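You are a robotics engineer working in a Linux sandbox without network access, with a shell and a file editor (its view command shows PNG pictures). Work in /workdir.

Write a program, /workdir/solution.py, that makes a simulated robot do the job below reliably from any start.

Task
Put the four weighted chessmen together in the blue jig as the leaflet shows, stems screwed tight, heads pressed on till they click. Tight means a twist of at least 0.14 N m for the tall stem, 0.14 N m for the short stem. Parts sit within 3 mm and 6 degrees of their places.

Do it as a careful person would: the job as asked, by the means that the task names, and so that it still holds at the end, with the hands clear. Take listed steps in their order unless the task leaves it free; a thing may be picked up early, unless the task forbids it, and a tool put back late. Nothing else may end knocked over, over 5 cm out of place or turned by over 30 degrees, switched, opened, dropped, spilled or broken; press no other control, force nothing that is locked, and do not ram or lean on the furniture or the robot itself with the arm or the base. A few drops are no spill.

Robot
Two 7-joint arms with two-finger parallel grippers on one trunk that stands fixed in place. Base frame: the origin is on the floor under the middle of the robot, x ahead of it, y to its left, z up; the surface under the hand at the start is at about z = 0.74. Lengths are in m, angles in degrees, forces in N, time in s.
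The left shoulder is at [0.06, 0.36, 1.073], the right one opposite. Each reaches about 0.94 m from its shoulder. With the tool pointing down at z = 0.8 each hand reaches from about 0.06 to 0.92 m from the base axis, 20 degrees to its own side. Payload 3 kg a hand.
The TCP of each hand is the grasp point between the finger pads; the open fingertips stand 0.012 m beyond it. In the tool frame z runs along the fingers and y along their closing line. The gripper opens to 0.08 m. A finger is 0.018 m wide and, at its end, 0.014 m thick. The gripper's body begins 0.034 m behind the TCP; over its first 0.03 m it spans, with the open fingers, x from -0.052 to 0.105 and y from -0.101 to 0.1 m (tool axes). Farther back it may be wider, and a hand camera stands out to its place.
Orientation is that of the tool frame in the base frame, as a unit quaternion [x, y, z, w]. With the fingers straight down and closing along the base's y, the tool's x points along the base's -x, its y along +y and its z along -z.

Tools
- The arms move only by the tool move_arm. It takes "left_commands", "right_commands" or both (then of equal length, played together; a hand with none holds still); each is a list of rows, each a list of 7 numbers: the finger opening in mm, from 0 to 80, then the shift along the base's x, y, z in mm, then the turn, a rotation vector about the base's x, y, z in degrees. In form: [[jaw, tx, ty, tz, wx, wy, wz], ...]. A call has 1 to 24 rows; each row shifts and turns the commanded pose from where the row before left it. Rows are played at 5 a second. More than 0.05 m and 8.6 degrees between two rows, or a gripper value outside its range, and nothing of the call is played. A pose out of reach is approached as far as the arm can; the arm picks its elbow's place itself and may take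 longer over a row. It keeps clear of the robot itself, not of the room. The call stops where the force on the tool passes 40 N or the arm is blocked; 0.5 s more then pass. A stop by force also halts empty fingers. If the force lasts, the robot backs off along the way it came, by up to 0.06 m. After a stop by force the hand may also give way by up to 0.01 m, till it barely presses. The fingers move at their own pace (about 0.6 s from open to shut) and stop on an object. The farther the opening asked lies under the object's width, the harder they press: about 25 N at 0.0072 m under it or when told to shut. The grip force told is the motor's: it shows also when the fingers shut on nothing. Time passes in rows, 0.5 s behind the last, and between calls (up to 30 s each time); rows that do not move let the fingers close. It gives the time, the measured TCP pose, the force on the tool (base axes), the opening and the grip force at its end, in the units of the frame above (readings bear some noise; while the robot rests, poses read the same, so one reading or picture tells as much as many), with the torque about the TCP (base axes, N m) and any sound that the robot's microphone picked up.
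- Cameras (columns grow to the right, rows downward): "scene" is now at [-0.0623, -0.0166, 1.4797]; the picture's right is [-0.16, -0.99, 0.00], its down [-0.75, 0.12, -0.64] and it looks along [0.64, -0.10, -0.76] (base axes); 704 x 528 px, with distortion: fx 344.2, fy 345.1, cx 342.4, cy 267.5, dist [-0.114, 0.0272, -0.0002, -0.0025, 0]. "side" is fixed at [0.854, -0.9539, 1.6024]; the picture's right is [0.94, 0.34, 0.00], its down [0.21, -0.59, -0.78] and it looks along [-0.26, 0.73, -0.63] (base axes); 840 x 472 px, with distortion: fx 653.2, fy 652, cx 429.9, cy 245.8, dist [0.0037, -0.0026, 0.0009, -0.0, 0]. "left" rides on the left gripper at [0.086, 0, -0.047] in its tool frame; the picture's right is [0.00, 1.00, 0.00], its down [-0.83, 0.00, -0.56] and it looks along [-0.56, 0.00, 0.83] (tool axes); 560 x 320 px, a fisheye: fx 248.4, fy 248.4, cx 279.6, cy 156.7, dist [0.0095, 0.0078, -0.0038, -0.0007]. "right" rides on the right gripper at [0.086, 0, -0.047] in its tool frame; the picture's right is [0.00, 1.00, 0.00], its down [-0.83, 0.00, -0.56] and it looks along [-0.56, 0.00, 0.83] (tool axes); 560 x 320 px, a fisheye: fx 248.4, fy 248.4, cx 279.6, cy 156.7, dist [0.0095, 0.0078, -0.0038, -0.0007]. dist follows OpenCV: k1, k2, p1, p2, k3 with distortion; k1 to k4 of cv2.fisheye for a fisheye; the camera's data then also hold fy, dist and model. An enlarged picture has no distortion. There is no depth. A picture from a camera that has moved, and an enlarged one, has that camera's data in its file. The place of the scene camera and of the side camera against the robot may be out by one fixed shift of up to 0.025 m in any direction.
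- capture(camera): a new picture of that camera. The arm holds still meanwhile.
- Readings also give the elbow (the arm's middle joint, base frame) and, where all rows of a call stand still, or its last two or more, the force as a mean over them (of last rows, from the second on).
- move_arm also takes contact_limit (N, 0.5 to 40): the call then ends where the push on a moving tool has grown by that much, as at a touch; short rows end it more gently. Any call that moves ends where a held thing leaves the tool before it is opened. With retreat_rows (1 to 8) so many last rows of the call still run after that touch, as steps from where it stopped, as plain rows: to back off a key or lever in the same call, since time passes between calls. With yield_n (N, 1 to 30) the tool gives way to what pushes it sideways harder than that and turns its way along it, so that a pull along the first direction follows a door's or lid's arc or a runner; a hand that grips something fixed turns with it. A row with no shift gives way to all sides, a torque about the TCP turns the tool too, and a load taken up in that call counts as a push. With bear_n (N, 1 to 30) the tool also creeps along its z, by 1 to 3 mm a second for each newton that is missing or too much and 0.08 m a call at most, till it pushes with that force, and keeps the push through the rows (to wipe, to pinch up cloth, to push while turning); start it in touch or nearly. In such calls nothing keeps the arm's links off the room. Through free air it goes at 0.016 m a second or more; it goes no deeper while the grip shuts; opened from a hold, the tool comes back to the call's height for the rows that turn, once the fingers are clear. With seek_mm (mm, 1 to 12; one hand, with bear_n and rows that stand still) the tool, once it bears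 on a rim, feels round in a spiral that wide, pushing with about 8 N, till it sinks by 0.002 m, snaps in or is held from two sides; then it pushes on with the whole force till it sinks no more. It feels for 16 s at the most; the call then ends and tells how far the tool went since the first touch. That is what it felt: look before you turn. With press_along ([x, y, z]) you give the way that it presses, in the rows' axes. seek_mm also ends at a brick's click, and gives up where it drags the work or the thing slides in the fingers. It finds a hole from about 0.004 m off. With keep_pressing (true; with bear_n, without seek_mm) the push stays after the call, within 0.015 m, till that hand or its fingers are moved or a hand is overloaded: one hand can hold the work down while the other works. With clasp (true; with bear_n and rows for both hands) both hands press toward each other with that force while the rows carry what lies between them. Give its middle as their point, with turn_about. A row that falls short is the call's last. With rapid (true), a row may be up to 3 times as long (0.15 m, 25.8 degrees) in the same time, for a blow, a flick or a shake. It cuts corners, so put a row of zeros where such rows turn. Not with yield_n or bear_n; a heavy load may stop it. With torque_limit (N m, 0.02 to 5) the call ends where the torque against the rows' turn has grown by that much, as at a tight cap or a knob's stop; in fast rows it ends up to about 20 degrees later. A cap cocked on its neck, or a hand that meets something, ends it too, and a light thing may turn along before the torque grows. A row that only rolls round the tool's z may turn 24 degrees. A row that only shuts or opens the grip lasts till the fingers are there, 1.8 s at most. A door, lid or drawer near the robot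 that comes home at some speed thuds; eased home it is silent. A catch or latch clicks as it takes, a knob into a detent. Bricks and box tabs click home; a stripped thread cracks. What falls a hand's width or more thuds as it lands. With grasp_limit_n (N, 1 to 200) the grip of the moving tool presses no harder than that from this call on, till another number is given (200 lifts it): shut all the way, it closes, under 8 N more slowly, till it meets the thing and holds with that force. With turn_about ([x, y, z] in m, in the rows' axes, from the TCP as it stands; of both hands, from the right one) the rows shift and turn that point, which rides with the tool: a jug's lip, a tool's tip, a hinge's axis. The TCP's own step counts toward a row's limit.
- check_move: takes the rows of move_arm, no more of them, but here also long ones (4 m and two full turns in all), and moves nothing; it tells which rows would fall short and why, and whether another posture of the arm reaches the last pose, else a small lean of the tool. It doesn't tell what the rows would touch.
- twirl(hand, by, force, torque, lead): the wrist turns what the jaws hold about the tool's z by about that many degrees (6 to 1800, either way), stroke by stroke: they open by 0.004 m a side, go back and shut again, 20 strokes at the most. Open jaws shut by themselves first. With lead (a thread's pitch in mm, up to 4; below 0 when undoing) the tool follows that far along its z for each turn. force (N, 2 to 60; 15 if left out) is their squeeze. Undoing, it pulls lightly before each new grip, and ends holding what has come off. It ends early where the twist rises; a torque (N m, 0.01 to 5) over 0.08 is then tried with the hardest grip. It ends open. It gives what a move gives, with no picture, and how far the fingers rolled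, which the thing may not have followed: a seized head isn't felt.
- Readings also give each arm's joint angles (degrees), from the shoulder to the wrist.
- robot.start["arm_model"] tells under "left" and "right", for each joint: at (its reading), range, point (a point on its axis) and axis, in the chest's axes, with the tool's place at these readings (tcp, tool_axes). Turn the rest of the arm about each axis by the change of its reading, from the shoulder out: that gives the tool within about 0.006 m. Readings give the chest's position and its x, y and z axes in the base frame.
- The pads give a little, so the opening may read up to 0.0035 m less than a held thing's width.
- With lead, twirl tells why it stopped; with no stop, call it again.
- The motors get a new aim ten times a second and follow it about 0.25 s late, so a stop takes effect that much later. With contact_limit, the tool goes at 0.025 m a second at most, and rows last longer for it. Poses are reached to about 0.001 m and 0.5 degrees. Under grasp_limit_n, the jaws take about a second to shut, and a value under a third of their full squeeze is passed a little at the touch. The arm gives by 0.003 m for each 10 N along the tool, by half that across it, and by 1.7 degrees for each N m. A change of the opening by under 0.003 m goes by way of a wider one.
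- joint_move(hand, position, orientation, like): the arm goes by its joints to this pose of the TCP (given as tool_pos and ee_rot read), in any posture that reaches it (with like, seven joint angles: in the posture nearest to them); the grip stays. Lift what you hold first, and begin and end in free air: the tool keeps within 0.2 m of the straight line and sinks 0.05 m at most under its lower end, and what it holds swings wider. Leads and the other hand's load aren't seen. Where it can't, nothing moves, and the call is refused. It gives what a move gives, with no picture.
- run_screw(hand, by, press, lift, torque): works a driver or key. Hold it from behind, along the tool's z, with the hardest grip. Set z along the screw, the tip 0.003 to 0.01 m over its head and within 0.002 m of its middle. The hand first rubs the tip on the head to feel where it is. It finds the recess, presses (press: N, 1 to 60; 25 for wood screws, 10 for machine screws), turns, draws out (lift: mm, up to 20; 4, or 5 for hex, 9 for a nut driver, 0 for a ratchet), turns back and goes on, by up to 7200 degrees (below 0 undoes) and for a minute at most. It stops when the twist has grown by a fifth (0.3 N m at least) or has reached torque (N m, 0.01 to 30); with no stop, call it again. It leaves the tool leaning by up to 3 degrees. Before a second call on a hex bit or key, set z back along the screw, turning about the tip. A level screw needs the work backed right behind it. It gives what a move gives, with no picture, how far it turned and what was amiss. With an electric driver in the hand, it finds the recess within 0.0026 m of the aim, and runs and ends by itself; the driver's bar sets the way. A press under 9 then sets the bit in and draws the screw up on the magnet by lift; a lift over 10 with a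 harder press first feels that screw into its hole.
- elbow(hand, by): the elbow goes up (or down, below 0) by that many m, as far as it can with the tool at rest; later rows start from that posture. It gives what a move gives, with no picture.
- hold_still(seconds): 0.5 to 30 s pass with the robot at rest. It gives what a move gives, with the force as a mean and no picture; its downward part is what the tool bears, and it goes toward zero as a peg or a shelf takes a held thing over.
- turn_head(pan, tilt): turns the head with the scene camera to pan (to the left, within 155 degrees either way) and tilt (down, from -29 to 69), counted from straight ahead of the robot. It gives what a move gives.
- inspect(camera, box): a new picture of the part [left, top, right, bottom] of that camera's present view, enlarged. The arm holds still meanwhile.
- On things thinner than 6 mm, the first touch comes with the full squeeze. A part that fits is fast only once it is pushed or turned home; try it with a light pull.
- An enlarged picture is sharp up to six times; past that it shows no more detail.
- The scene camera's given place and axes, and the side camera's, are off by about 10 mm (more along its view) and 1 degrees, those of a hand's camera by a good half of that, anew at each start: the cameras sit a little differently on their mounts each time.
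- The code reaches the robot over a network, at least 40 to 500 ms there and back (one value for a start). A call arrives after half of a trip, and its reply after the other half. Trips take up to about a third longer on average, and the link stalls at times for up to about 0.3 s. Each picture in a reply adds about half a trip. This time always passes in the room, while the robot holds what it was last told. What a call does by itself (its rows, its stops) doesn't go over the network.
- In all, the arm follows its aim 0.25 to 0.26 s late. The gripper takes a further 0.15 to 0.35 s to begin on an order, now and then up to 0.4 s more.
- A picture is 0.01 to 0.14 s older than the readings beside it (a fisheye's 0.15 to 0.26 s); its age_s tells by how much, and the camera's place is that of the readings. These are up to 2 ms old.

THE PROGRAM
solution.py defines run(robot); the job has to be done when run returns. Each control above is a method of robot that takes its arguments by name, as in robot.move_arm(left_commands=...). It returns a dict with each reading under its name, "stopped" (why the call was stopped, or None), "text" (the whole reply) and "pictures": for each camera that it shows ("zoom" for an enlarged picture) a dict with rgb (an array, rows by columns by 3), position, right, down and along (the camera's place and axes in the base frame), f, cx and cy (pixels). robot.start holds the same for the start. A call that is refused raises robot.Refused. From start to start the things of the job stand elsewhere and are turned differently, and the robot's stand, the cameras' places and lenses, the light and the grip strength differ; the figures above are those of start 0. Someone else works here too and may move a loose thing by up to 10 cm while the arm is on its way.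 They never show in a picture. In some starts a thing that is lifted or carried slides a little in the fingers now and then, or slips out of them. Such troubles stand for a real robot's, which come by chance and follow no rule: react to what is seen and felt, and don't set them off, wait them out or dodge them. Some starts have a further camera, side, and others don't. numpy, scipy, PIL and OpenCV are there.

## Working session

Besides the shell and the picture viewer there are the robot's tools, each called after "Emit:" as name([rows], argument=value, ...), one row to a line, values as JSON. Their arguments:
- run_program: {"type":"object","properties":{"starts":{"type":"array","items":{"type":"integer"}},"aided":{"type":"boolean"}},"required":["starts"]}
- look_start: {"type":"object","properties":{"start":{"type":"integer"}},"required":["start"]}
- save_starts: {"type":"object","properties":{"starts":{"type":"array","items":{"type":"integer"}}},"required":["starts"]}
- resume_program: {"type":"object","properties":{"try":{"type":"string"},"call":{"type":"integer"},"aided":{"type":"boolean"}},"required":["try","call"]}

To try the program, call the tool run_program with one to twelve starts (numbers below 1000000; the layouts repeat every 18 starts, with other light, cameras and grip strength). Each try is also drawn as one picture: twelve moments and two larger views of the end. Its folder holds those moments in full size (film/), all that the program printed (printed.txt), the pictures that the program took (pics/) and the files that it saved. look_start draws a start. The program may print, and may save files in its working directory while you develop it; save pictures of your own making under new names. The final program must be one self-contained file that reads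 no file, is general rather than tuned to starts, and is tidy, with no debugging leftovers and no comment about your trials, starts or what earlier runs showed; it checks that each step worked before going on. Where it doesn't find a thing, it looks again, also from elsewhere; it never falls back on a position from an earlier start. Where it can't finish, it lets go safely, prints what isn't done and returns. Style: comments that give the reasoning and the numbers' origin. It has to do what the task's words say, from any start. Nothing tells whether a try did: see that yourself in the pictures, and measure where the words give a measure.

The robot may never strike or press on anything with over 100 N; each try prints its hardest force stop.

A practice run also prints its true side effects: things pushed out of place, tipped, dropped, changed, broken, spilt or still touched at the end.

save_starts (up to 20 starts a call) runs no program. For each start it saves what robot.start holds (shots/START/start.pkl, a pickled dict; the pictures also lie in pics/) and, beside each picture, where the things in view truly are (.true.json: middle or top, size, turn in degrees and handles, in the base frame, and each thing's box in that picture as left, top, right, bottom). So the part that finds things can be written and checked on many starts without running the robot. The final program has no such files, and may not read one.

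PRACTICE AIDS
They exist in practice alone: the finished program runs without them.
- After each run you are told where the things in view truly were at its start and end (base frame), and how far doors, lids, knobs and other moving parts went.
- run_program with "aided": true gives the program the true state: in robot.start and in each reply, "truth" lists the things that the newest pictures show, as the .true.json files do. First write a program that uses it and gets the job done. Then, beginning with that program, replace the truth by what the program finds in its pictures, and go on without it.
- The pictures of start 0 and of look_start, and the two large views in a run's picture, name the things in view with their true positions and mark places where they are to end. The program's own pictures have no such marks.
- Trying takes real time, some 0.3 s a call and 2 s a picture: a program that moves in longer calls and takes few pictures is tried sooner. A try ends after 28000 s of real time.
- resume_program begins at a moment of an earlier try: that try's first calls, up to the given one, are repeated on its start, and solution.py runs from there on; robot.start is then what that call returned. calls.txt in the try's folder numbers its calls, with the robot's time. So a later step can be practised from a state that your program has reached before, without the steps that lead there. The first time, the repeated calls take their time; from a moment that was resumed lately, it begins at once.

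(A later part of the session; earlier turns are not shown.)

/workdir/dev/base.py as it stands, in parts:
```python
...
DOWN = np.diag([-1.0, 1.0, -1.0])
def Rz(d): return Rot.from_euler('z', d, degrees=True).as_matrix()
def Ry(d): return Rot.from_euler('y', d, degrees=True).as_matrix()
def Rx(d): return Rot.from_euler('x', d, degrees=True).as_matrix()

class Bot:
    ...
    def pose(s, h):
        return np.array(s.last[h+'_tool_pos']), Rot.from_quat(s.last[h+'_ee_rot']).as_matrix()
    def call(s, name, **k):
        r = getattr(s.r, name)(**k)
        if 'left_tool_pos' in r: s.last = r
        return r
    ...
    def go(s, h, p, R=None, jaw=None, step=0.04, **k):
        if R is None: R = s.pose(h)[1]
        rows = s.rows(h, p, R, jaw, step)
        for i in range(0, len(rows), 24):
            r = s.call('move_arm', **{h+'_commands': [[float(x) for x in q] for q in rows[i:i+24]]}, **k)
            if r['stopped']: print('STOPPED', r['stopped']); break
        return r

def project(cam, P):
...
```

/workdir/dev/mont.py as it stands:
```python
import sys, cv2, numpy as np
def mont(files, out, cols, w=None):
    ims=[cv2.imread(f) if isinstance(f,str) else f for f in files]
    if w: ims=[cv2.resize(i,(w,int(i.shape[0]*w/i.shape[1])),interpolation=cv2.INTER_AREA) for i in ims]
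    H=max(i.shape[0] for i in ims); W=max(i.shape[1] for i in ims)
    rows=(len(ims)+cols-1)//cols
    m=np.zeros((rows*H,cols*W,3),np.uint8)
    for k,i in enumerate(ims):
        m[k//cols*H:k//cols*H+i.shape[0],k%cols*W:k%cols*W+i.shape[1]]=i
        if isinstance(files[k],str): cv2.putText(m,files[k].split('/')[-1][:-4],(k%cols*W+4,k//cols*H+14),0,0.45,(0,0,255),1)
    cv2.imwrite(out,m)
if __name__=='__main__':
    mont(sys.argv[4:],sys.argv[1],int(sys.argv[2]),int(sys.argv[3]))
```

```bash
cd /workdir && cat > dev/e4.py <<'EOF'
def zoom_at(b,camname,P,half):
    pos,R=b.pose(camname)
    c=pos+R@np.array([0.086,0,-0.047])
    cam=dict(position=c,right=R@[0,1,0],down=R@np.array([-0.8274,0,-0.5616]),along=R@np.array([-0.5616,0,0.8274]),f=248.4,cx=279.6,cy=156.7,model='fisheye',dist=[0.0095,0.0078,-0.0038,-0.0007])
    u,v=project(cam,P)[0]
    box=[int(max(0,u-half)),int(max(0,v-half)),int(min(560,u+half)),int(min(320,v+half))]
    return b.r.inspect(camera=camname,box=box)
def run(robot):
    b = Bot(robot); log=open('log.txt','w')
    T = robot.start['truth']
    RL=Rz(-90)@Ry(-56)@DOWN
    C=np.array([0.37,0.15,0.785])
    pl=C-RL@np.array([0.086,0,-0.047])
    b.go('left',pl+[0,0.03,0.15],RL); b.go('left',pl,RL)
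    S=np.array([0.37,-0.03])
    RS=Rz(90)@DOWN
    # index, grip height, yaw, jaw
    jobs=[(8,0.792,0,60),(12,0.783,0,55),(13,0.757,0,45),(15,0.757,0,45),(11,0.760,0,45),(9,0.760,60,45),(0,0.754,38,70),(6,0.754,48,65),(7,0.7535,0,45),(1,0.7535,30,45)]
    for i,z,yaw,jaw in jobs:
        t=T[i]; x,y,_=t['centre']; h=t['size'][2]
        R=Rz(yaw)@DOWN
        if i in (0,6):
            b.go('left',pl+[0,0.0,0.15],RL); b.go('left',[0.3,0.45,1.05],RL)
        b.go('right',[x,y,0.91],R,jaw=jaw); b.go('right',[x,y,z+0.02],R); b.go('right',[x,y,z],R)
        b.jaw['right']=0
        r=b.call('move_arm',right_commands=[[0,0,0,0,0,0,0]])
        print(t['name'],r['right_tool_pos'],r['right_opening'],r['right_grip_force'],r['right_wrist_force'],file=log)
        b.go('right',[x,y,0.91],R)
        b.go('right',[S[0],S[1]-0.03,0.89],Rx(40)@RS)
        if i in (0,6):
            b.go('left',pl+[0,0.0,0.15],RL); b.go('left',pl,RL)
        r=b.call('hold_still',seconds=1.0); print('  held',r['right_opening'],r['right_grip_force'],r['right_wrist_force'],file=log)
        p,Q=b.pose('right')
        zoom_at(b,'left',p+Q[:,2]*(z-0.74-0.005),42)
        b.go('right',[S[0],S[1],0.86],RS); b.go('right',[S[0],S[1],z+0.0005],RS)
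        b.jaw['right']=jaw; b.call('move_arm',right_commands=[[jaw,0,0,0,0,0,0]])
        print('  put',b.last['right_tool_pos'],file=log)
        b.go('right',[S[0],S[1],0.92],RS)
        zoom_at(b,'left',[S[0],S[1],0.74+h/2],max(42,h/0.18*248/2+6))
        b.go('right',[S[0],S[1],z],RS); b.jaw['right']=0; b.call('move_arm',right_commands=[[0,0,0,0,0,0,0]])
        b.go('right',[S[0],S[1],0.91],RS)
        if i in (0,6):
            b.go('left',pl+[0,0.0,0.15],RL); b.go('left',[0.3,0.45,1.05],RL)
        b.go('right',[x,y,0.91],R); b.go('right',[x,y,z+0.0005],R)
        b.jaw['right']=jaw; b.call('move_arm',right_commands=[[jaw,0,0,0,0,0,0]])
        b.go('right',[x,y,0.91],R)
        if i==6:
            b.go('right',[0.55,-0.15,0.91],DOWN)
            b.go('left',pl+[0,0.0,0.15],RL); b.go('left',pl,RL)
    log.close()
EOF
cat dev/base.py dev/e4.py > solution.py
```

```text
(no output)
```

Emit:
run_program(starts=[0], aided=true)

```text
start 0: the program crashed; ended at 329 s after 205 calls; force stops 10, the hardest at 55 N; side effects: none; picture: runs/006_start0/film.png
truly, at the start (base frame, m): large foot middle [0.477, 0.1, 0.757], turned 38.0 degrees; large steel weight middle [0.625, 0.199, 0.745], turned -172.0 degrees; large foot middle [0.692, 0.275, 0.757], turned 27.0 degrees; large steel weight middle [0.697, 0.173, 0.745], turned 80.0 degrees; small foot middle [0.784, 0.235, 0.757], turned -167.0 degrees; small steel weight middle [0.595, 0.141, 0.745], turned -55.0 degrees; small foot middle [0.466, 0.226, 0.757], turned -72.0 degrees; small steel weight middle [0.765, -0.211, 0.745], turned 21.0 degrees; tall stem middle [0.554, -0.399, 0.78], turned -5.0 degrees; king head middle [0.647, 0.096, 0.763], turned 158.0 degrees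; tall stem middle [0.511, -0.102, 0.78], turned -32.0 degrees; queen head middle [0.774, -0.087, 0.756], turned 155.0 degrees; short stem middle [0.501, -0.233, 0.77], turned -164.0 degrees; bishop head middle [0.509, -0.02, 0.756], turned -118.0 degrees; short stem middle [0.736, -0.322, 0.77], turned 158.0 degrees; rook head middle [0.666, -0.201, 0.754], turned -84.0 degrees
truly, at the end (base frame, m): large foot middle [0.479, 0.106, 0.757], turned 38.0 degrees; large steel weight middle [0.625, 0.199, 0.745], turned -172.0 degrees; large foot middle [0.692, 0.275, 0.757], turned 27.0 degrees; large steel weight middle [0.697, 0.173, 0.745], turned 80.0 degrees; small foot middle [0.784, 0.235, 0.757], turned -167.0 degrees; small steel weight middle [0.595, 0.141, 0.745], turned -55.0 degrees; small foot middle [0.463, 0.229, 0.757], turned -73.0 degrees; small steel weight middle [0.767, -0.214, 0.745], turned 16.0 degrees; tall stem middle [0.552, -0.398, 0.78], turned -3.0 degrees; king head middle [0.727, 0.122, 0.763], turned 158.0 degrees; tall stem middle [0.511, -0.102, 0.78], turned -33.0 degrees; queen head middle [0.772, -0.085, 0.756], turned 154.0 degrees; short stem middle [0.37, -0.232, 0.753], turned -16.0 degrees; bishop head middle [0.509, -0.022, 0.756], turned -118.0 degrees; short stem middle [0.736, -0.322, 0.77], turned 158.0 degrees; rook head middle [0.141, -0.165, 0.06], turned 25.0 degrees
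e is now the measured one
STOPPED stopped in row 4 (right hand): the force on the tool passed its limit at 40 N (the readings are from after the stop); the commanded pose is now the measured one
STOPPED stopped in row 1 (right hand): the force on the tool passed its limit at 55 N (the readings are from after the stop); the commanded pose is now the measured one
STOPPED stopped in row 4 (right hand): the force on the tool passed its limit at 40 N (the readings are from after the stop); the commanded pose is now the measured one
STOPPED stopped in row 2 (right hand): the force on the tool passed its limit at 44 N (the readings are from after the stop); the commanded pose is now the measured one
STOPPED stopped in row 2 (right hand): the force on the tool passed its limit at 45 N (the readings are from after the stop); the commanded pose is now the measured one
STOPPED stopped in row 2 (right hand): the force on the tool passed its limit at 40 N (the readings are from after the stop); the commanded pose is now the measured one
STOPPED stopped in row 2 (right hand): the force on the tool passed its limit at 49 N (the readings are from after the stop); the commanded pose is now the measured one
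STOPPED stopped in row 4 (right hand): the force on the tool passed its limit at 43 N (the readings are from after the stop); the commanded pose is now the measured one
STOPPED stopped in row 10 (left hand): the force on the tool passed its limit at 40 N (the readings are from after the stop) (hand on the other arm); the commanded pose is now the measured one
STOPPED stopped in row 1 (right hand): the force on the tool passed its limit at 40 N (the readings are from after the stop); the commanded pose is now the measured one
Traceback (most recent call last):
  File "solution.py", line 82, in run
    zoom_at(b,'left',p+Q[:,2]*(z-0.74-0.005),42)
    ~~~~~~~^^^^^^^^^^^^^^^^^^^^^^^^^^^^^^^^^^^^^
  File "solution.py", line 55, in zoom_at
    return b.r.inspect(camera=camname,box=box)
           ~~~~~~~~~~~^^^^^^^^^^^^^^^^^^^^^^^^
Refused: -14 is not a number from 0 to 560
```

```bash
cd /workdir; ls runs/006_start0; cat runs/006_start0/log.txt; python3 dev/mont.py pics/a.png 5 400 $(ls runs/006_start0/pics/*zoom.png)
```

```text
calls.txt
film
film.png
log.txt
pics
printed.txt
solution.py
tall stem [0.554, -0.3991, 0.7917] 0.0143 25.6 [-0.3, 0.2, -0.1]
  held 0.0143 24.8 [0.4, 1.3, -0.3]
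  put [0.3695, -0.0308, 0.7932]
short stem [0.5024, -0.2327, 0.7818] 0.0148 25.1 [0.5, 0.3, 0.2]
  held 0.0 17.6 [-0.3, -0.8, -0.8]
  put [0.3702, -0.0297, 0.7843]
bishop head [0.5131, -0.0197, 0.7845] 0.0 17.3 [-0.2, -0.2, 3.3]
  held 0.0 18.0 [-0.6, -0.8, -0.1]
  put [0.3691, -0.0282, 0.7579]
rook head [0.6653, -0.2001, 0.7566] 0.0251 25.2 [0.2, -0.2, 1.0]
  held 0.0251 25.3 [-0.2, 0.6, 0.0]
  put [0.3709, -0.031, 0.7587]
queen head [0.7731, -0.087, 0.7606] 0.0251 24.8 [-0.6, 0.6, 0.7]
  held 0.0251 25.0 [0.0, 0.6, 0.1]
  put [0.3686, -0.031, 0.7595]
king head [0.6471, 0.0968, 0.7599] 0.0 19.0 [-0.4, -0.2, 0.8]
  held 0.0 18.8 [1.0, -0.7, -0.1]
  put [0.3686, -0.03, 0.7595]
large foot [0.6564, 0.0816, 0.7637] 0.0001 19.2 [-0.1, 0.2, 0.4]
  held 0.0001 18.2 [-0.5, -0.2, 0.3]
  put [0.368, -0.0301, 0.7551]
small foot [0.4665, 0.2252, 0.7534] 0.0393 24.7 [-0.6, 0.1, -0.1]
  held 0.0393 24.6 [0.0, 1.1, -0.4]
  put [0.3713, -0.0303, 0.7548]
small steel weight [0.7638, -0.2123, 0.7525] 0.0219 24.8 [-0.5, -0.5, 2.4]
  held 0.0219 25.2 [-1.1, -0.1, -0.5]
  put [0.37, -0.0307, 0.7547]
large steel weight [0.6319, 0.179, 0.9095] 0.0 17.8 [-0.8, 0.5, -0.1]
  held 0.0 18.2 [-0.7, 0.4, -0.6]
```

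View /workdir/pics/a.png

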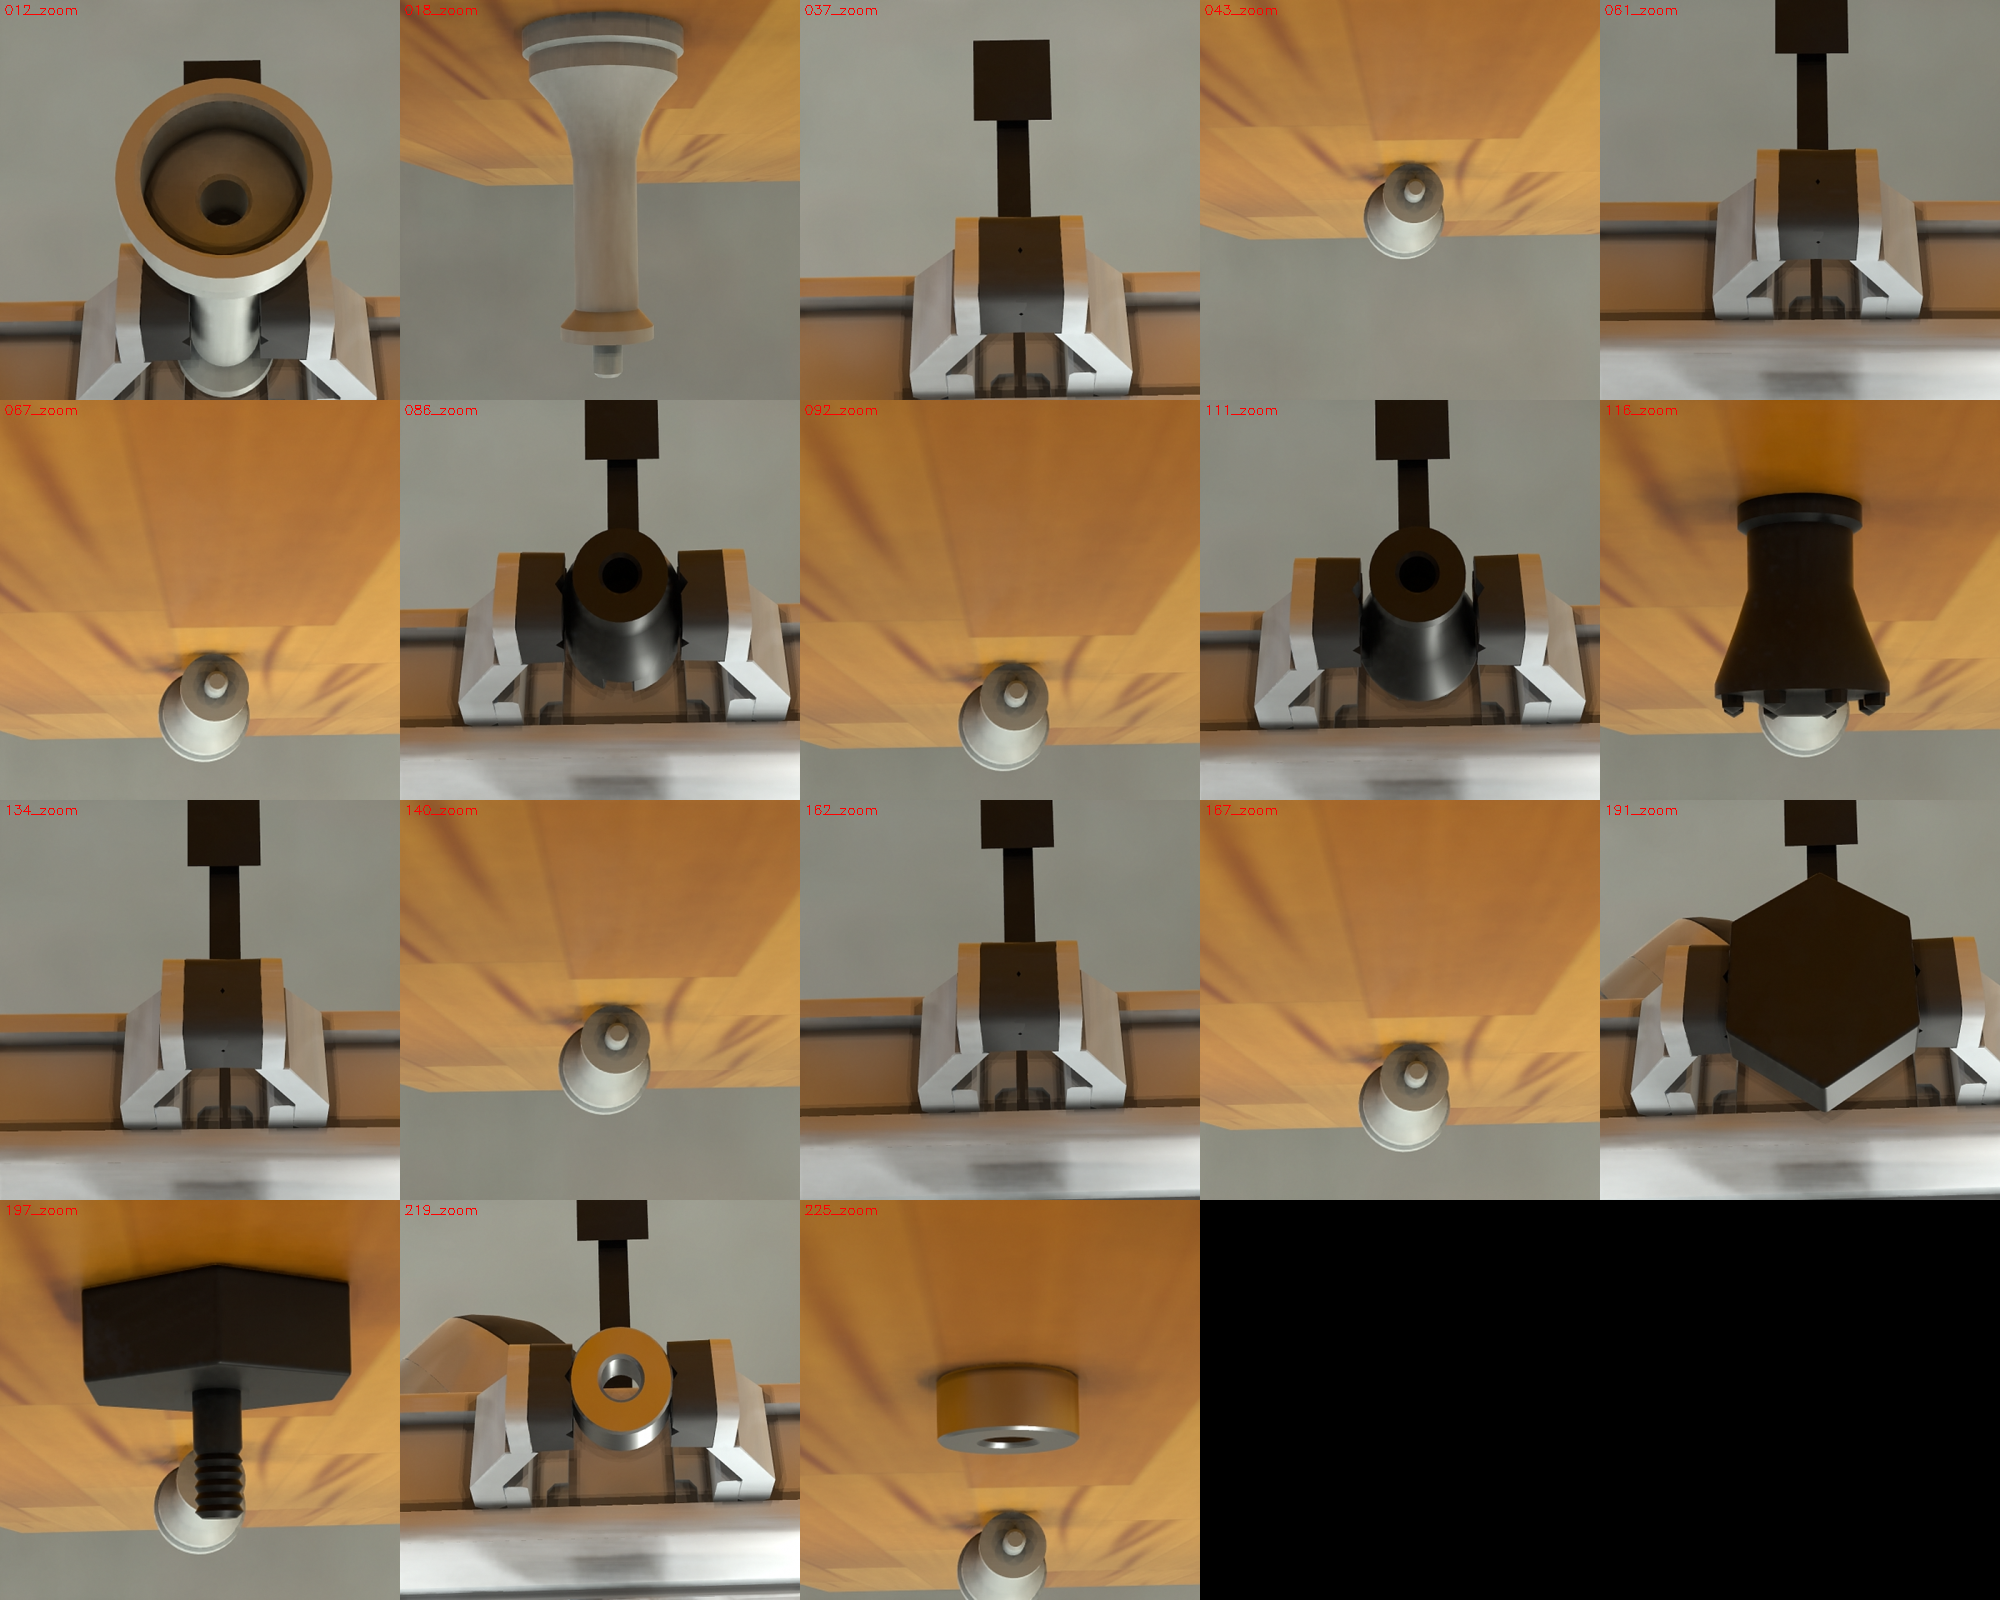

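```bash
cd /workdir; cut -c1-230 runs/006_start0/printed.txt | head -14; awk '{printf "%s:%s ", $1,$2}' runs/006_start0/calls.txt | cut -c1-900; ls runs/006_start0/pics | tr '\n' ' '
```

```text
STOPPED stopped in row 1 (right hand): the held thing left the tool; the commanded pose is now the measured one
STOPPED stopped in row 4 (right hand): the force on the tool passed its limit at 40 N (the readings are from after the stop); the commanded pose is now the measured one
STOPPED stopped in row 1 (right hand): the force on the tool passed its limit at 55 N (the readings are from after the stop); the commanded pose is now the measured one
STOPPED stopped in row 4 (right hand): the force on the tool passed its limit at 40 N (the readings are from after the stop); the commanded pose is now the measured one
STOPPED stopped in row 2 (right hand): the force on the tool passed its limit at 44 N (the readings are from after the stop); the commanded pose is now the measured one
STOPPED stopped in row 2 (right hand): the force on the tool passed its limit at 45 N (the readings are from after the stop); the commanded pose is now the measured one
STOPPED stopped in row 2 (right hand): the force on the tool passed its limit at 40 N (the readings are from after the stop); the commanded pose is now the measured one
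STOPPED stopped in row 2 (right hand): the force on the tool passed its limit at 49 N (the readings are from after the stop); the commanded pose is now the measured one
STOPPED stopped in row 4 (right hand): the force on the tool passed its limit at 43 N (the readings are from after the stop); the commanded pose is now the measured one
STOPPED stopped in row 10 (left hand): the force on the tool passed its limit at 40 N (the readings are from after the stop) (hand on the other arm); the commanded pose is now the measured one
STOPPED stopped in row 1 (right hand): the force on the tool passed its limit at 40 N (the readings are from after the stop); the commanded pose is now the measured one
Traceback (most recent call last):
1:3.3 2:4.7 3:6.8 4:8.0 5:8.8 6:10.1 7:11.3 8:14.6 9:16.2 10:16.4 11:18.1 12:19.2 13:20.8 14:22.3 15:22.4 16:24.0 17:25.6 18:26.9 19:29.9 20:31.4 21:33.2 22:34.5 23:36.1 24:37.4 25:38.2 26:39.9 27:41.4 28:44.6 29:46.3 30:46.5 31:47.4 32:49.2 33:50.7 34:52.1 35:52.4 36:54.1 37:55.6 38:57.0 39:60.2 40:61.8 41:63.2 42:64.7 43:66.5 44:68.2 45:69.2 46:70.6 47:72.1 48:75.3 49:77.0 50:77.1 51:78.8 52:80.1 53:81.5 54:83.2 55:83.3 56:85.1 57:87.0 58:88.5 59:91.5 60:93.1 61:94.3 62:95.8 63:98.0 64:99.5 65:100.3 66:102.1 67:103.5 68:106.8 69:108.4 70:108.6 71:110.4 72:111.7 73:112.9 74:114.5 75:114.7 76:116.4 77:118.2 78:119.6 79:123.0 80:124.5 81:125.9 82:127.4 83:128.8 84:130.4 85:131.2 86:132.5 87:133.9 88:137.2 89:138.8 90:139.0 91:140.9 92:142.1 93:143.2 94:144.8 95:145.0 96:146.8 97:148.6 98:150.0 99:153.1 100:154.7 101:155.9 102:157.5 103:159.7 104:161.3 105:162.2 106:164.2 107:165.8 108:168
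000_left.json 000_left.png 000_right.json 000_right.png 000_scene.json 000_scene.png 000_side.json 000_side.png 012_zoom.json 012_zoom.png 018_zoom.json 018_zoom.png 037_zoom.json 037_zoom.png 043_zoom.json 043_zoom.png 061_zoom.json 061_zoom.png 067_zoom.json 067_zoom.png 086_zoom.json 086_zoom.png 092_zoom.json 092_zoom.png 111_zoom.json 111_zoom.png 116_zoom.json 116_zoom.png 134_zoom.json 134_zoom.png 140_zoom.json 140_zoom.png 162_zoom.json 162_zoom.png 167_zoom.json 167_zoom.png 191_zoom.json 191_zoom.png 197_zoom.json 197_zoom.png 219_zoom.json 219_zoom.png 225_zoom.json 225_zoom.png 
```

View /workdir/runs/006_start0/film.png

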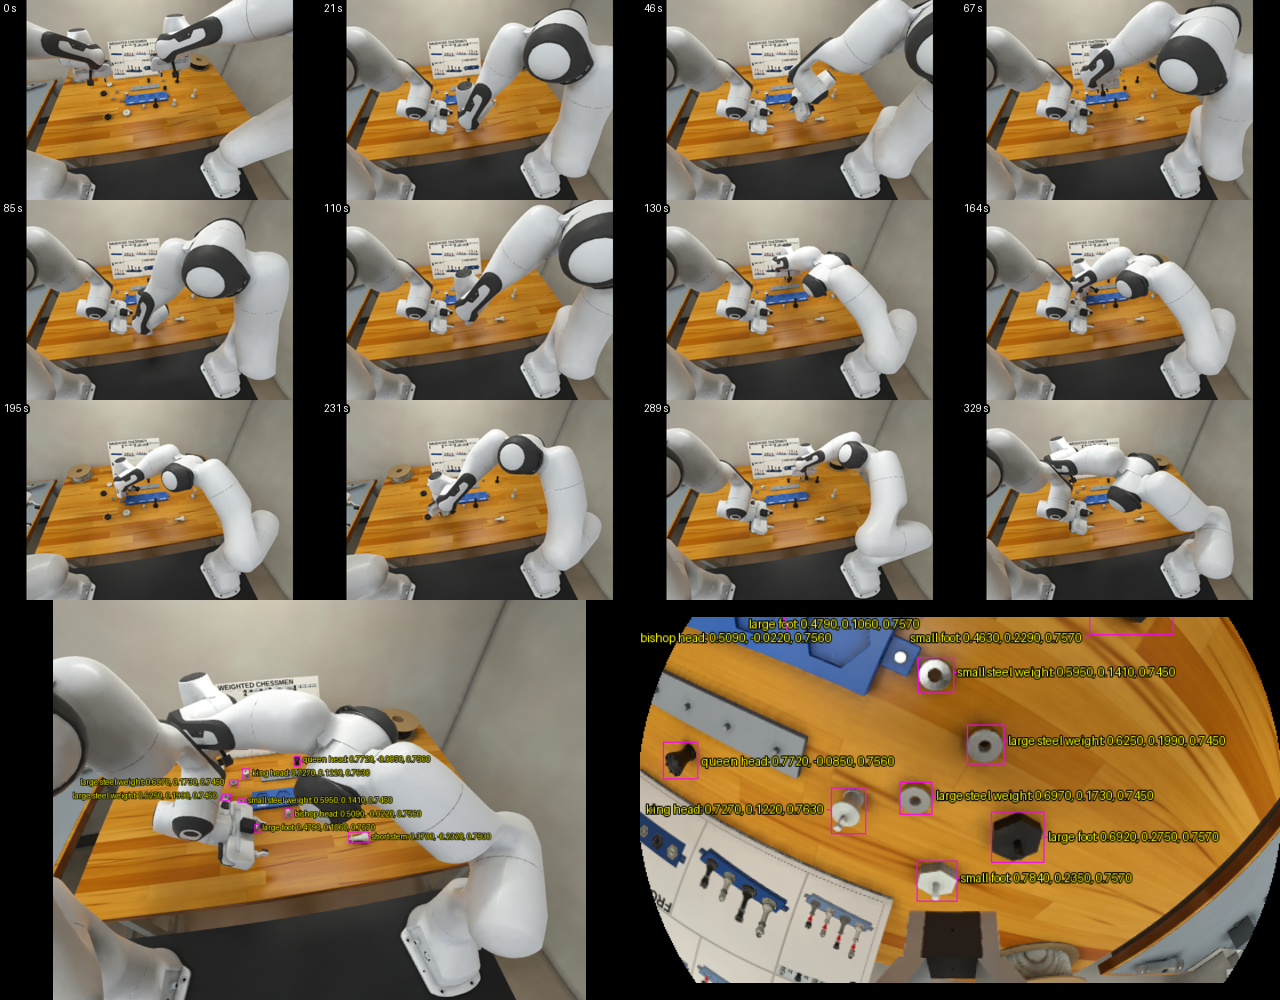

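```bash
cd /workdir; sed -n 64,76p runs/006_start0/calls.txt | tr '\n' ';'; cat > dev/e5.py <<'EOF'
def run(robot):
    b = Bot(robot)
    def rep(tag,r): print(tag,r.get('right_tool_pos'),r.get('right_opening'),r.get('right_wrist_force'),r.get('stopped'),[ (t['centre'],t['tilt']) for t in r.get('truth',[]) if t['name']=='rook head'], [k for k in r if 'sound' in k or 'hear' in k])
    rep('start',robot.start)
    rep('cap',robot.inspect(camera='left',box=[200,100,360,260]))
    rep('open',b.call('move_arm',right_commands=[[45,0,0,0,0,0,0]]))
    rep('cap',robot.inspect(camera='left',box=[200,100,360,260]))
    r=b.call('move_arm',right_commands=[[45,0,0,20,0,0,0]]); rep('up',r); print(r['text'])
    rep('cap',robot.inspect(camera='left',box=[200,100,360,260]))
    rep('up',b.call('move_arm',right_commands=[[45,0,0,40,0,0,0]]))
    rep('cap',robot.inspect(camera='left',box=[200,100,360,260]))
EOF
cat dev/base.py dev/e5.py > solution.py
```

```text
64 99.5 s move_arm;65 100.3 s move_arm;66 102.1 s move_arm;67 103.5 s move_arm;68 106.8 s move_arm;69 108.4 s hold_still;70 108.6 s inspect;71 110.4 s move_arm;72 111.7 s move_arm;73 112.9 s move_arm;74 114.5 s move_arm;75 114.7 s inspect;76 116.4 s move_arm;
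```

Emit:
resume_program(try="006_start0", call=72, aided=true)

```text
start 0: the program ran to its end; ended at 115 s after 7 calls; force stops 3, the hardest at 40 N; side effects: none; picture: runs/007_start0/film.png
truly, at the start (base frame, m): large foot middle [0.477, 0.1, 0.757], turned 38.0 degrees; large steel weight middle [0.625, 0.199, 0.745], turned -172.0 degrees; large foot middle [0.692, 0.275, 0.757], turned 27.0 degrees; large steel weight middle [0.697, 0.173, 0.745], turned 80.0 degrees; small foot middle [0.784, 0.235, 0.757], turned -167.0 degrees; small steel weight middle [0.595, 0.141, 0.745], turned -55.0 degrees; small foot middle [0.466, 0.226, 0.757], turned -72.0 degrees; small steel weight middle [0.765, -0.211, 0.745], turned 21.0 degrees; tall stem middle [0.554, -0.399, 0.78], turned -5.0 degrees; king head middle [0.647, 0.096, 0.763], turned 158.0 degrees; tall stem middle [0.511, -0.102, 0.78], turned -32.0 degrees; queen head middle [0.774, -0.087, 0.756], turned 155.0 degrees; short stem middle [0.501, -0.233, 0.77], turned -164.0 degrees; bishop head middle [0.509, -0.02, 0.756], turned -118.0 degrees; short stem middle [0.736, -0.322, 0.77], turned 158.0 degrees; rook head middle [0.666, -0.201, 0.754], turned -84.0 degrees
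truly, at the end (base frame, m): large foot middle [0.477, 0.1, 0.757], turned 38.0 degrees; large steel weight middle [0.625, 0.199, 0.745], turned -172.0 degrees; large foot middle [0.692, 0.275, 0.757], turned 27.0 degrees; large steel weight middle [0.697, 0.173, 0.745], turned 80.0 degrees; small foot middle [0.784, 0.235, 0.757], turned -167.0 degrees; small steel weight middle [0.595, 0.141, 0.745], turned -55.0 degrees; small foot middle [0.466, 0.226, 0.757], turned -72.0 degrees; small steel weight middle [0.765, -0.211, 0.745], turned 21.0 degrees; tall stem middle [0.551, -0.398, 0.78], turned -3.0 degrees; king head middle [0.647, 0.096, 0.763], turned 158.0 degrees; tall stem middle [0.511, -0.102, 0.78], turned -33.0 degrees; queen head middle [0.774, -0.087, 0.756], turned 155.0 degrees; short stem middle [0.37, -0.11, 0.77], turned -57.0 degrees; bishop head middle [0.509, -0.02, 0.756], turned -118.0 degrees; short stem middle [0.736, -0.322, 0.77], turned 158.0 degrees; rook head middle [0.372, -0.032, 0.754], turned 6.0 degrees
start [0.3723, -0.0319, 0.7599] 0.0253 [-0.4, -0.1, -0.7] None [([0.372, -0.033, 0.756], 1)] []
cap None None None None [([0.372, -0.032, 0.756], 1)] []
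open [0.3721, -0.0319, 0.7601] 0.0453 [-0.1, -0.6, -0.3] None [([0.372, -0.032, 0.754], 0)] []
cap None None None None [([0.372, -0.032, 0.754], 0)] []
up [0.3714, -0.0317, 0.7801] 0.0453 [-0.3, 0.4, -0.4] None [([0.372, -0.032, 0.754], 0)] []
time_s: 113.3
left_tool_pos: [0.3707, 0.063, 0.8306]
left_ee_rot: [0.624, 0.625, -0.333, 0.33]
left_wrist_force: [-0.4, -0.1, 0.4]
left_wrist_torque: [0.0, 0.01, 0.0]
left_opening: 0.08
left_grip_force: 0.1
left_joint angles: [46.8, 13.0, -15.2, 152.0, 111.0, 52.0, -160.8]
left_elbow: [0.177, 0.2688, 1.3631]
right_tool_pos: [0.3714, -0.0317, 0.7801]
right_ee_rot: [0.708, -0.706, -0.004, 0.005]
right_wrist_force: [-0.3, 0.4, -0.4]
right_wrist_torque: [0.0, -0.01, -0.05]
right_opening: 0.0453
right_grip_force: 0.0
right_joint angles: [57.2, 21.3, -8.4, 144.2, 13.1, 15.6, -53.5]
right_elbow: [0.1733, -0.2064, 1.3372]
right joints allow a turn about the tool's z of: [210.0, -210.0]
chest position: [-0.0, 0.0001, 1.073]
chest axes: [[1.0, 0.0, 0.0], [0.0, 1.0, -0.0001], [0.0, 0.0001, 1.0]]
head pan, tilt: [-9.2, 49.8]
stops so far: 3, the hardest at 40 N
cap None None None None [([0.372, -0.032, 0.754], 0)] []
up [0.3702, -0.0324, 0.8174] 0.0453 [-0.4, -0.4, 0.3] None [([0.372, -0.032, 0.754], 0)] []
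cap None None None None [([0.372, -0.032, 0.754], 0)] []
```

```bash
cd /workdir; ls runs; python3 dev/mont.py pics/a.png 4 400 $(ls runs/007*/pics/*zoom.png | tail -4)
```

```text
002_start0
003_start0
004_start0
005_start0
006_start0
007_start0
```

View /workdir/pics/a.png

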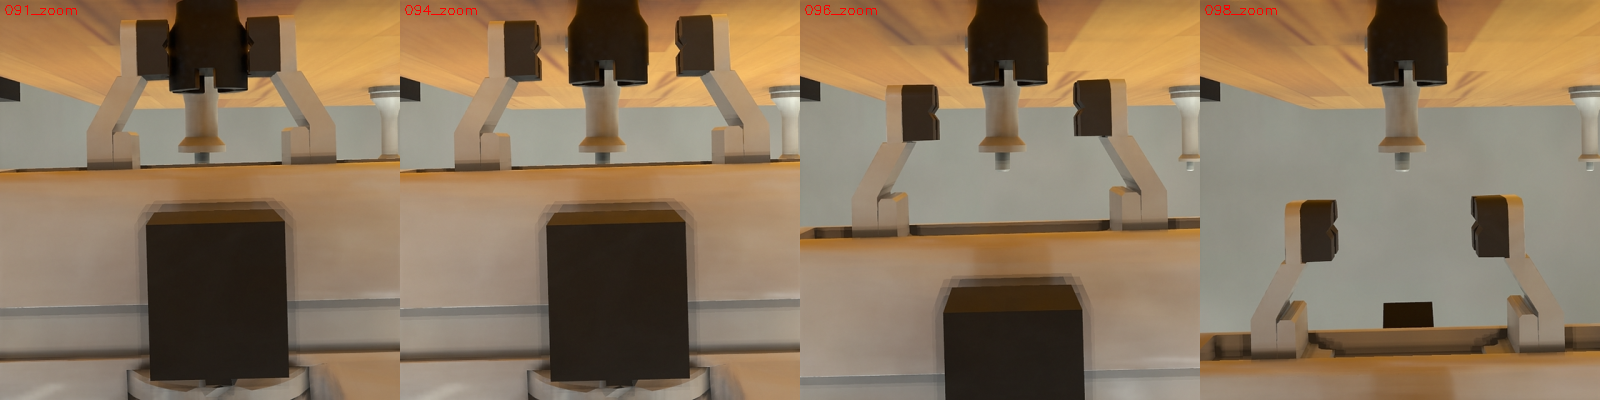

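```bash
cd /workdir && cat > dev/e6.py <<'EOF'
def cam_now(b,h):
    pos,R=b.pose(h)
    return dict(position=pos+R@np.array([0.0854,0,-0.048]),right=R@[0,1,0],down=R@np.array([-0.8274,0,-0.5616]),along=R@np.array([-0.5616,0,0.8274]),f=248.4,cx=279.6,cy=156.7,model='fisheye',dist=[0.0095,0.0078,-0.0038,-0.0007])
def zoom_at(b,h,P,half):
    u,v=project(cam_now(b,h),P)[0]
    box=[int(max(0,u-half)),int(max(0,v-half)),int(min(560,u+half)),int(min(320,v+half))]
    r=b.r.inspect(camera=h,box=box)
    print(h,box,b.last[h+'_tool_pos'],b.last[h+'_ee_rot'],b.last[h+'_joint angles'],file=b.log)
def look_from(b,h,C,target,half):
    C=np.array(C); d=np.array(target)-C
    R=Rz(math.degrees(math.atan2(d[1],d[0])))@Ry(-56-math.degrees(math.atan2(d[2],np.hypot(*d[:2]))))@DOWN
    p=C-R@np.array([0.0854,0,-0.048])
    b.go(h,[p[0],p[1],max(p[2],0.98)],R); b.go(h,p,R); b.call('hold_still',seconds=0.5)
    zoom_at(b,h,target,half)
    b.go(h,[p[0],p[1],max(p[2],0.98)],R)
def run(robot):
    b = Bot(robot); b.log=open('log.txt','w')
    if abs(robot.start['left_tool_pos'][0]-0.5503)>1e-3:
        for k in range(10):
            b.go('left',[0.39,0.43,1.15-0.1*(k%2)]); b.call('hold_still',seconds=5)
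        return
    b.go('left',[0.35,0.5,1.1],DOWN)
    J=np.array([0.61,-0.04,0.75])
    for yaw,tilt,d,off in ((0,0,0.30,0),(0,34,0.30,0),(70,0,0.28,0),(-70,10,0.28,0),(35,-15,0.3,0),(0,0,0.17,0.07),(0,20,0.17,-0.07),(90,10,0.17,0.07),(-90,10,0.17,-0.07),(0,-20,0.22,0.1),(-130,20,0.25,0)):
        R=Rz(yaw)@Ry(tilt)@DOWN
        tgt=J+[0,off,0]
        p=tgt-d*(R@np.array([-0.5616,0,0.8274]))-R@np.array([0.0854,0,-0.048])
        p[2]=max(p[2],0.865)
        q,_=b.pose('right'); b.go('right',[q[0],q[1],max(q[2],0.92)])
        b.go('right',p,R); b.call('hold_still',seconds=0.5)
        zoom_at(b,'right',tgt,125)
    b.go('right',[0.45,-0.3,1.0],Rz(-40)@DOWN)
    look_from(b,'right',[0.37,-0.35,0.79],[0.501,-0.233,0.772],50)
    look_from(b,'right',[0.57,-0.3,0.86],[0.666,-0.201,0.755],42)
    b.go('right',[0.45,-0.17,0.95],DOWN,jaw=40)
    look_from(b,'left',[0.45,0.25,1.0],[0.45,-0.17,1.04],100)
    b.go('right',[0.45,-0.17,0.95],Rz(90)@DOWN,jaw=40)
    look_from(b,'left',[0.45,0.25,1.0],[0.45,-0.17,1.04],100)
    b.go('right',[0.35,-0.5,1.1],DOWN)
    look_from(b,'left',[0.38,0.07,0.795],[0.509,-0.02,0.765],42)
    look_from(b,'left',[0.56,0.23,0.80],[0.647,0.096,0.768],45)
    b.log.close()
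EOF
cat dev/base.py dev/e6.py > solution.py
```

```text
(no output)
```

Emit:
run_program(starts=[0,1,2], aided=true)

```text
start 0: the program ran to its end; ended at 110 s after 79 calls; force stops 0; side effects: none; picture: runs/008_start0/film.png
truly, at the start (base frame, m): large foot middle [0.477, 0.1, 0.757], turned 38.0 degrees; large steel weight middle [0.625, 0.199, 0.745], turned -172.0 degrees; large foot middle [0.692, 0.275, 0.757], turned 27.0 degrees; large steel weight middle [0.697, 0.173, 0.745], turned 80.0 degrees; small foot middle [0.784, 0.235, 0.757], turned -167.0 degrees; small steel weight middle [0.595, 0.141, 0.745], turned -55.0 degrees; small foot middle [0.466, 0.226, 0.757], turned -72.0 degrees; small steel weight middle [0.765, -0.211, 0.745], turned 21.0 degrees; tall stem middle [0.554, -0.399, 0.78], turned -5.0 degrees; king head middle [0.647, 0.096, 0.763], turned 158.0 degrees; tall stem middle [0.511, -0.102, 0.78], turned -32.0 degrees; queen head middle [0.774, -0.087, 0.756], turned 155.0 degrees; short stem middle [0.501, -0.233, 0.77], turned -164.0 degrees; bishop head middle [0.509, -0.02, 0.756], turned -118.0 degrees; short stem middle [0.736, -0.322, 0.77], turned 158.0 degrees; rook head middle [0.666, -0.201, 0.754], turned -84.0 degrees
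truly, at the end (base frame, m): large foot middle [0.477, 0.1, 0.757], turned 38.0 degrees; large steel weight middle [0.625, 0.199, 0.745], turned -172.0 degrees; large foot middle [0.692, 0.275, 0.757], turned 27.0 degrees; large steel weight middle [0.697, 0.173, 0.745], turned 80.0 degrees; small foot middle [0.784, 0.235, 0.757], turned -167.0 degrees; small steel weight middle [0.595, 0.141, 0.745], turned -55.0 degrees; small foot middle [0.466, 0.226, 0.757], turned -72.0 degrees; small steel weight middle [0.765, -0.211, 0.745], turned 21.0 degrees; tall stem middle [0.554, -0.399, 0.78], turned -5.0 degrees; king head middle [0.647, 0.096, 0.763], turned 158.0 degrees; tall stem middle [0.511, -0.102, 0.78], turned -32.0 degrees; queen head middle [0.774, -0.087, 0.756], turned 155.0 degrees; short stem middle [0.501, -0.233, 0.77], turned -164.0 degrees; bishop head middle [0.509, -0.02, 0.756], turned -118.0 degrees; short stem middle [0.736, -0.322, 0.77], turned 158.0 degrees; rook head middle [0.666, -0.201, 0.754], turned -84.0 degrees

start 1: the program ran to its end; ended at 73 s after 20 calls; force stops 0; side effects: none; picture: runs/008_start1/film.png
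truly, at the start (base frame, m): large foot middle [0.613, 0.376, 0.757], turned -120.0 degrees; large steel weight middle [0.701, 0.252, 0.745], turned 19.0 degrees; large foot middle [0.868, 0.257, 0.757], turned 5.0 degrees; large steel weight middle [0.595, -0.159, 0.745], turned -94.0 degrees; small foot middle [0.633, 0.15, 0.757], turned -43.0 degrees; small steel weight middle [0.797, 0.175, 0.745], turned -173.0 degrees; small foot middle [0.604, 0.281, 0.757], turned -120.0 degrees; small steel weight middle [0.838, 0.097, 0.745], turned -132.0 degrees; tall stem middle [0.58, -0.409, 0.78], turned 116.0 degrees; king head middle [0.75, 0.097, 0.763], turned 32.0 degrees; tall stem middle [0.75, -0.448, 0.78], turned -113.0 degrees; queen head middle [0.577, 0.046, 0.756], turned -176.0 degrees; short stem middle [0.578, -0.01, 0.77], turned -1.0 degrees; bishop head middle [0.853, -0.25, 0.756], turned 169.0 degrees; short stem middle [0.577, -0.219, 0.77], turned 99.0 degrees; rook head middle [0.769, -0.298, 0.754], turned -60.0 degrees
truly, at the end (base frame, m): large foot middle [0.613, 0.376, 0.757], turned -120.0 degrees; large steel weight middle [0.701, 0.252, 0.745], turned 19.0 degrees; large foot middle [0.868, 0.257, 0.757], turned 5.0 degrees; large steel weight middle [0.595, -0.159, 0.745], turned -94.0 degrees; small foot middle [0.633, 0.15, 0.757], turned -43.0 degrees; small steel weight middle [0.797, 0.175, 0.745], turned -173.0 degrees; small foot middle [0.604, 0.281, 0.757], turned -120.0 degrees; small steel weight middle [0.838, 0.097, 0.745], turned -132.0 degrees; tall stem middle [0.58, -0.409, 0.78], turned 116.0 degrees; king head middle [0.75, 0.097, 0.763], turned 32.0 degrees; tall stem middle [0.75, -0.448, 0.78],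 turned -113.0 degrees; queen head middle [0.577, 0.046, 0.756], turned -176.0 degrees; short stem middle [0.578, -0.01, 0.77], turned -1.0 degrees; bishop head middle [0.853, -0.25, 0.756], turned 169.0 degrees; short stem middle [0.577, -0.219, 0.77], turned 99.0 degrees; rook head middle [0.769, -0.298, 0.754], turned -60.0 degrees

start 2: the program ran to its end; ended at 76 s after 20 calls; force stops 0; side effects: none; picture: runs/008_start2/film.png
truly, at the start (base frame, m): large foot middle [0.577, 0.146, 0.757], turned -83.0 degrees; large steel weight middle [0.723, 0.243, 0.745], turned 125.0 degrees; large foot middle [0.517, -0.017, 0.757], turned 131.0 degrees; large steel weight middle [0.835, 0.044, 0.745], turned -73.0 degrees; small foot middle [0.581, 0.247, 0.757], turned -32.0 degrees; small steel weight middle [0.649, 0.162, 0.745], turned 143.0 degrees; small foot middle [0.796, 0.142, 0.757], turned 169.0 degrees; small steel weight middle [0.83, -0.254, 0.745], turned -72.0 degrees; tall stem middle [0.63, -0.38, 0.78], turned 35.0 degrees; king head middle [0.812, -0.048, 0.763], turned 179.0 degrees; tall stem middle [0.793, -0.385, 0.78], turned 68.0 degrees; queen head middle [0.718, -0.246, 0.756], turned -69.0 degrees; short stem middle [0.507, -0.122, 0.77], turned 12.0 degrees; bishop head middle [0.522, -0.179, 0.756], turned -65.0 degrees; short stem middle [0.494, -0.234, 0.77], turned 175.0 degrees; rook head middle [0.661, 0.114, 0.754], turned 113.0 degrees
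truly, at the end (base frame, m): large foot middle [0.577, 0.146, 0.757], turned -83.0 degrees; large steel weight middle [0.723, 0.243, 0.745], turned 125.0 degrees; large foot middle [0.517, -0.017, 0.757], turned 131.0 degrees; large steel weight middle [0.835, 0.044, 0.745], turned -73.0 degrees; small foot middle [0.581, 0.247, 0.757], turned -32.0 degrees; small steel weight middle [0.649, 0.162, 0.745], turned 143.0 degrees; small foot middle [0.796, 0.142, 0.757], turned 169.0 degrees; small steel weight middle [0.83, -0.254, 0.745], turned -72.0 degrees; tall stem middle [0.63, -0.38, 0.78], turned 35.0 degrees; king head middle [0.812, -0.048, 0.763], turned 179.0 degrees; tall stem middle [0.793, -0.385, 0.78], turned 68.0 degrees; queen head middle [0.718, -0.246, 0.756], turned -69.0 degrees; short stem middle [0.507, -0.122, 0.77], turned 12.0 degrees; bishop head middle [0.522, -0.179, 0.756], turned -65.0 degrees; short stem middle [0.494, -0.234, 0.77], turned 175.0 degrees; rook head middle [0.661, 0.114, 0.754], turned 113.0 degrees
```

```bash
cd /workdir; ls -ld --time-style=full-iso runs/*; ls runs/008_start0/pics/*zoom.png | wc -l;  python3 dev/mont.py pics/a.png 6 330 $(ls runs/008_start0/pics/*zoom.png)
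```

```text
drwxr-xr-x 4 agent agent 4096 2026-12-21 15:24:19.821550693 +0000 runs/002_start0
drwxr-xr-x 4 agent agent 4096 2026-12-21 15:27:48.069557870 +0000 runs/003_start0
drwxr-xr-x 4 agent agent 4096 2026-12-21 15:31:20.973565208 +0000 runs/004_start0
drwxr-xr-x 4 agent agent 4096 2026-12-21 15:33:42.817570097 +0000 runs/005_start0
drwxr-xr-x 4 agent agent 4096 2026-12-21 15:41:41.877586607 +0000 runs/006_start0
drwxr-xr-x 4 agent agent 4096 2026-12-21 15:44:56.805593325 +0000 runs/007_start0
drwxr-xr-x 4 agent agent 4096 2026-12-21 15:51:12.625606278 +0000 runs/008_start0
drwxr-xr-x 4 agent agent 4096 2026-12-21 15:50:12.589604209 +0000 runs/008_start1
drwxr-xr-x 4 agent agent 4096 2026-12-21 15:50:14.273604267 +0000 runs/008_start2
17
```

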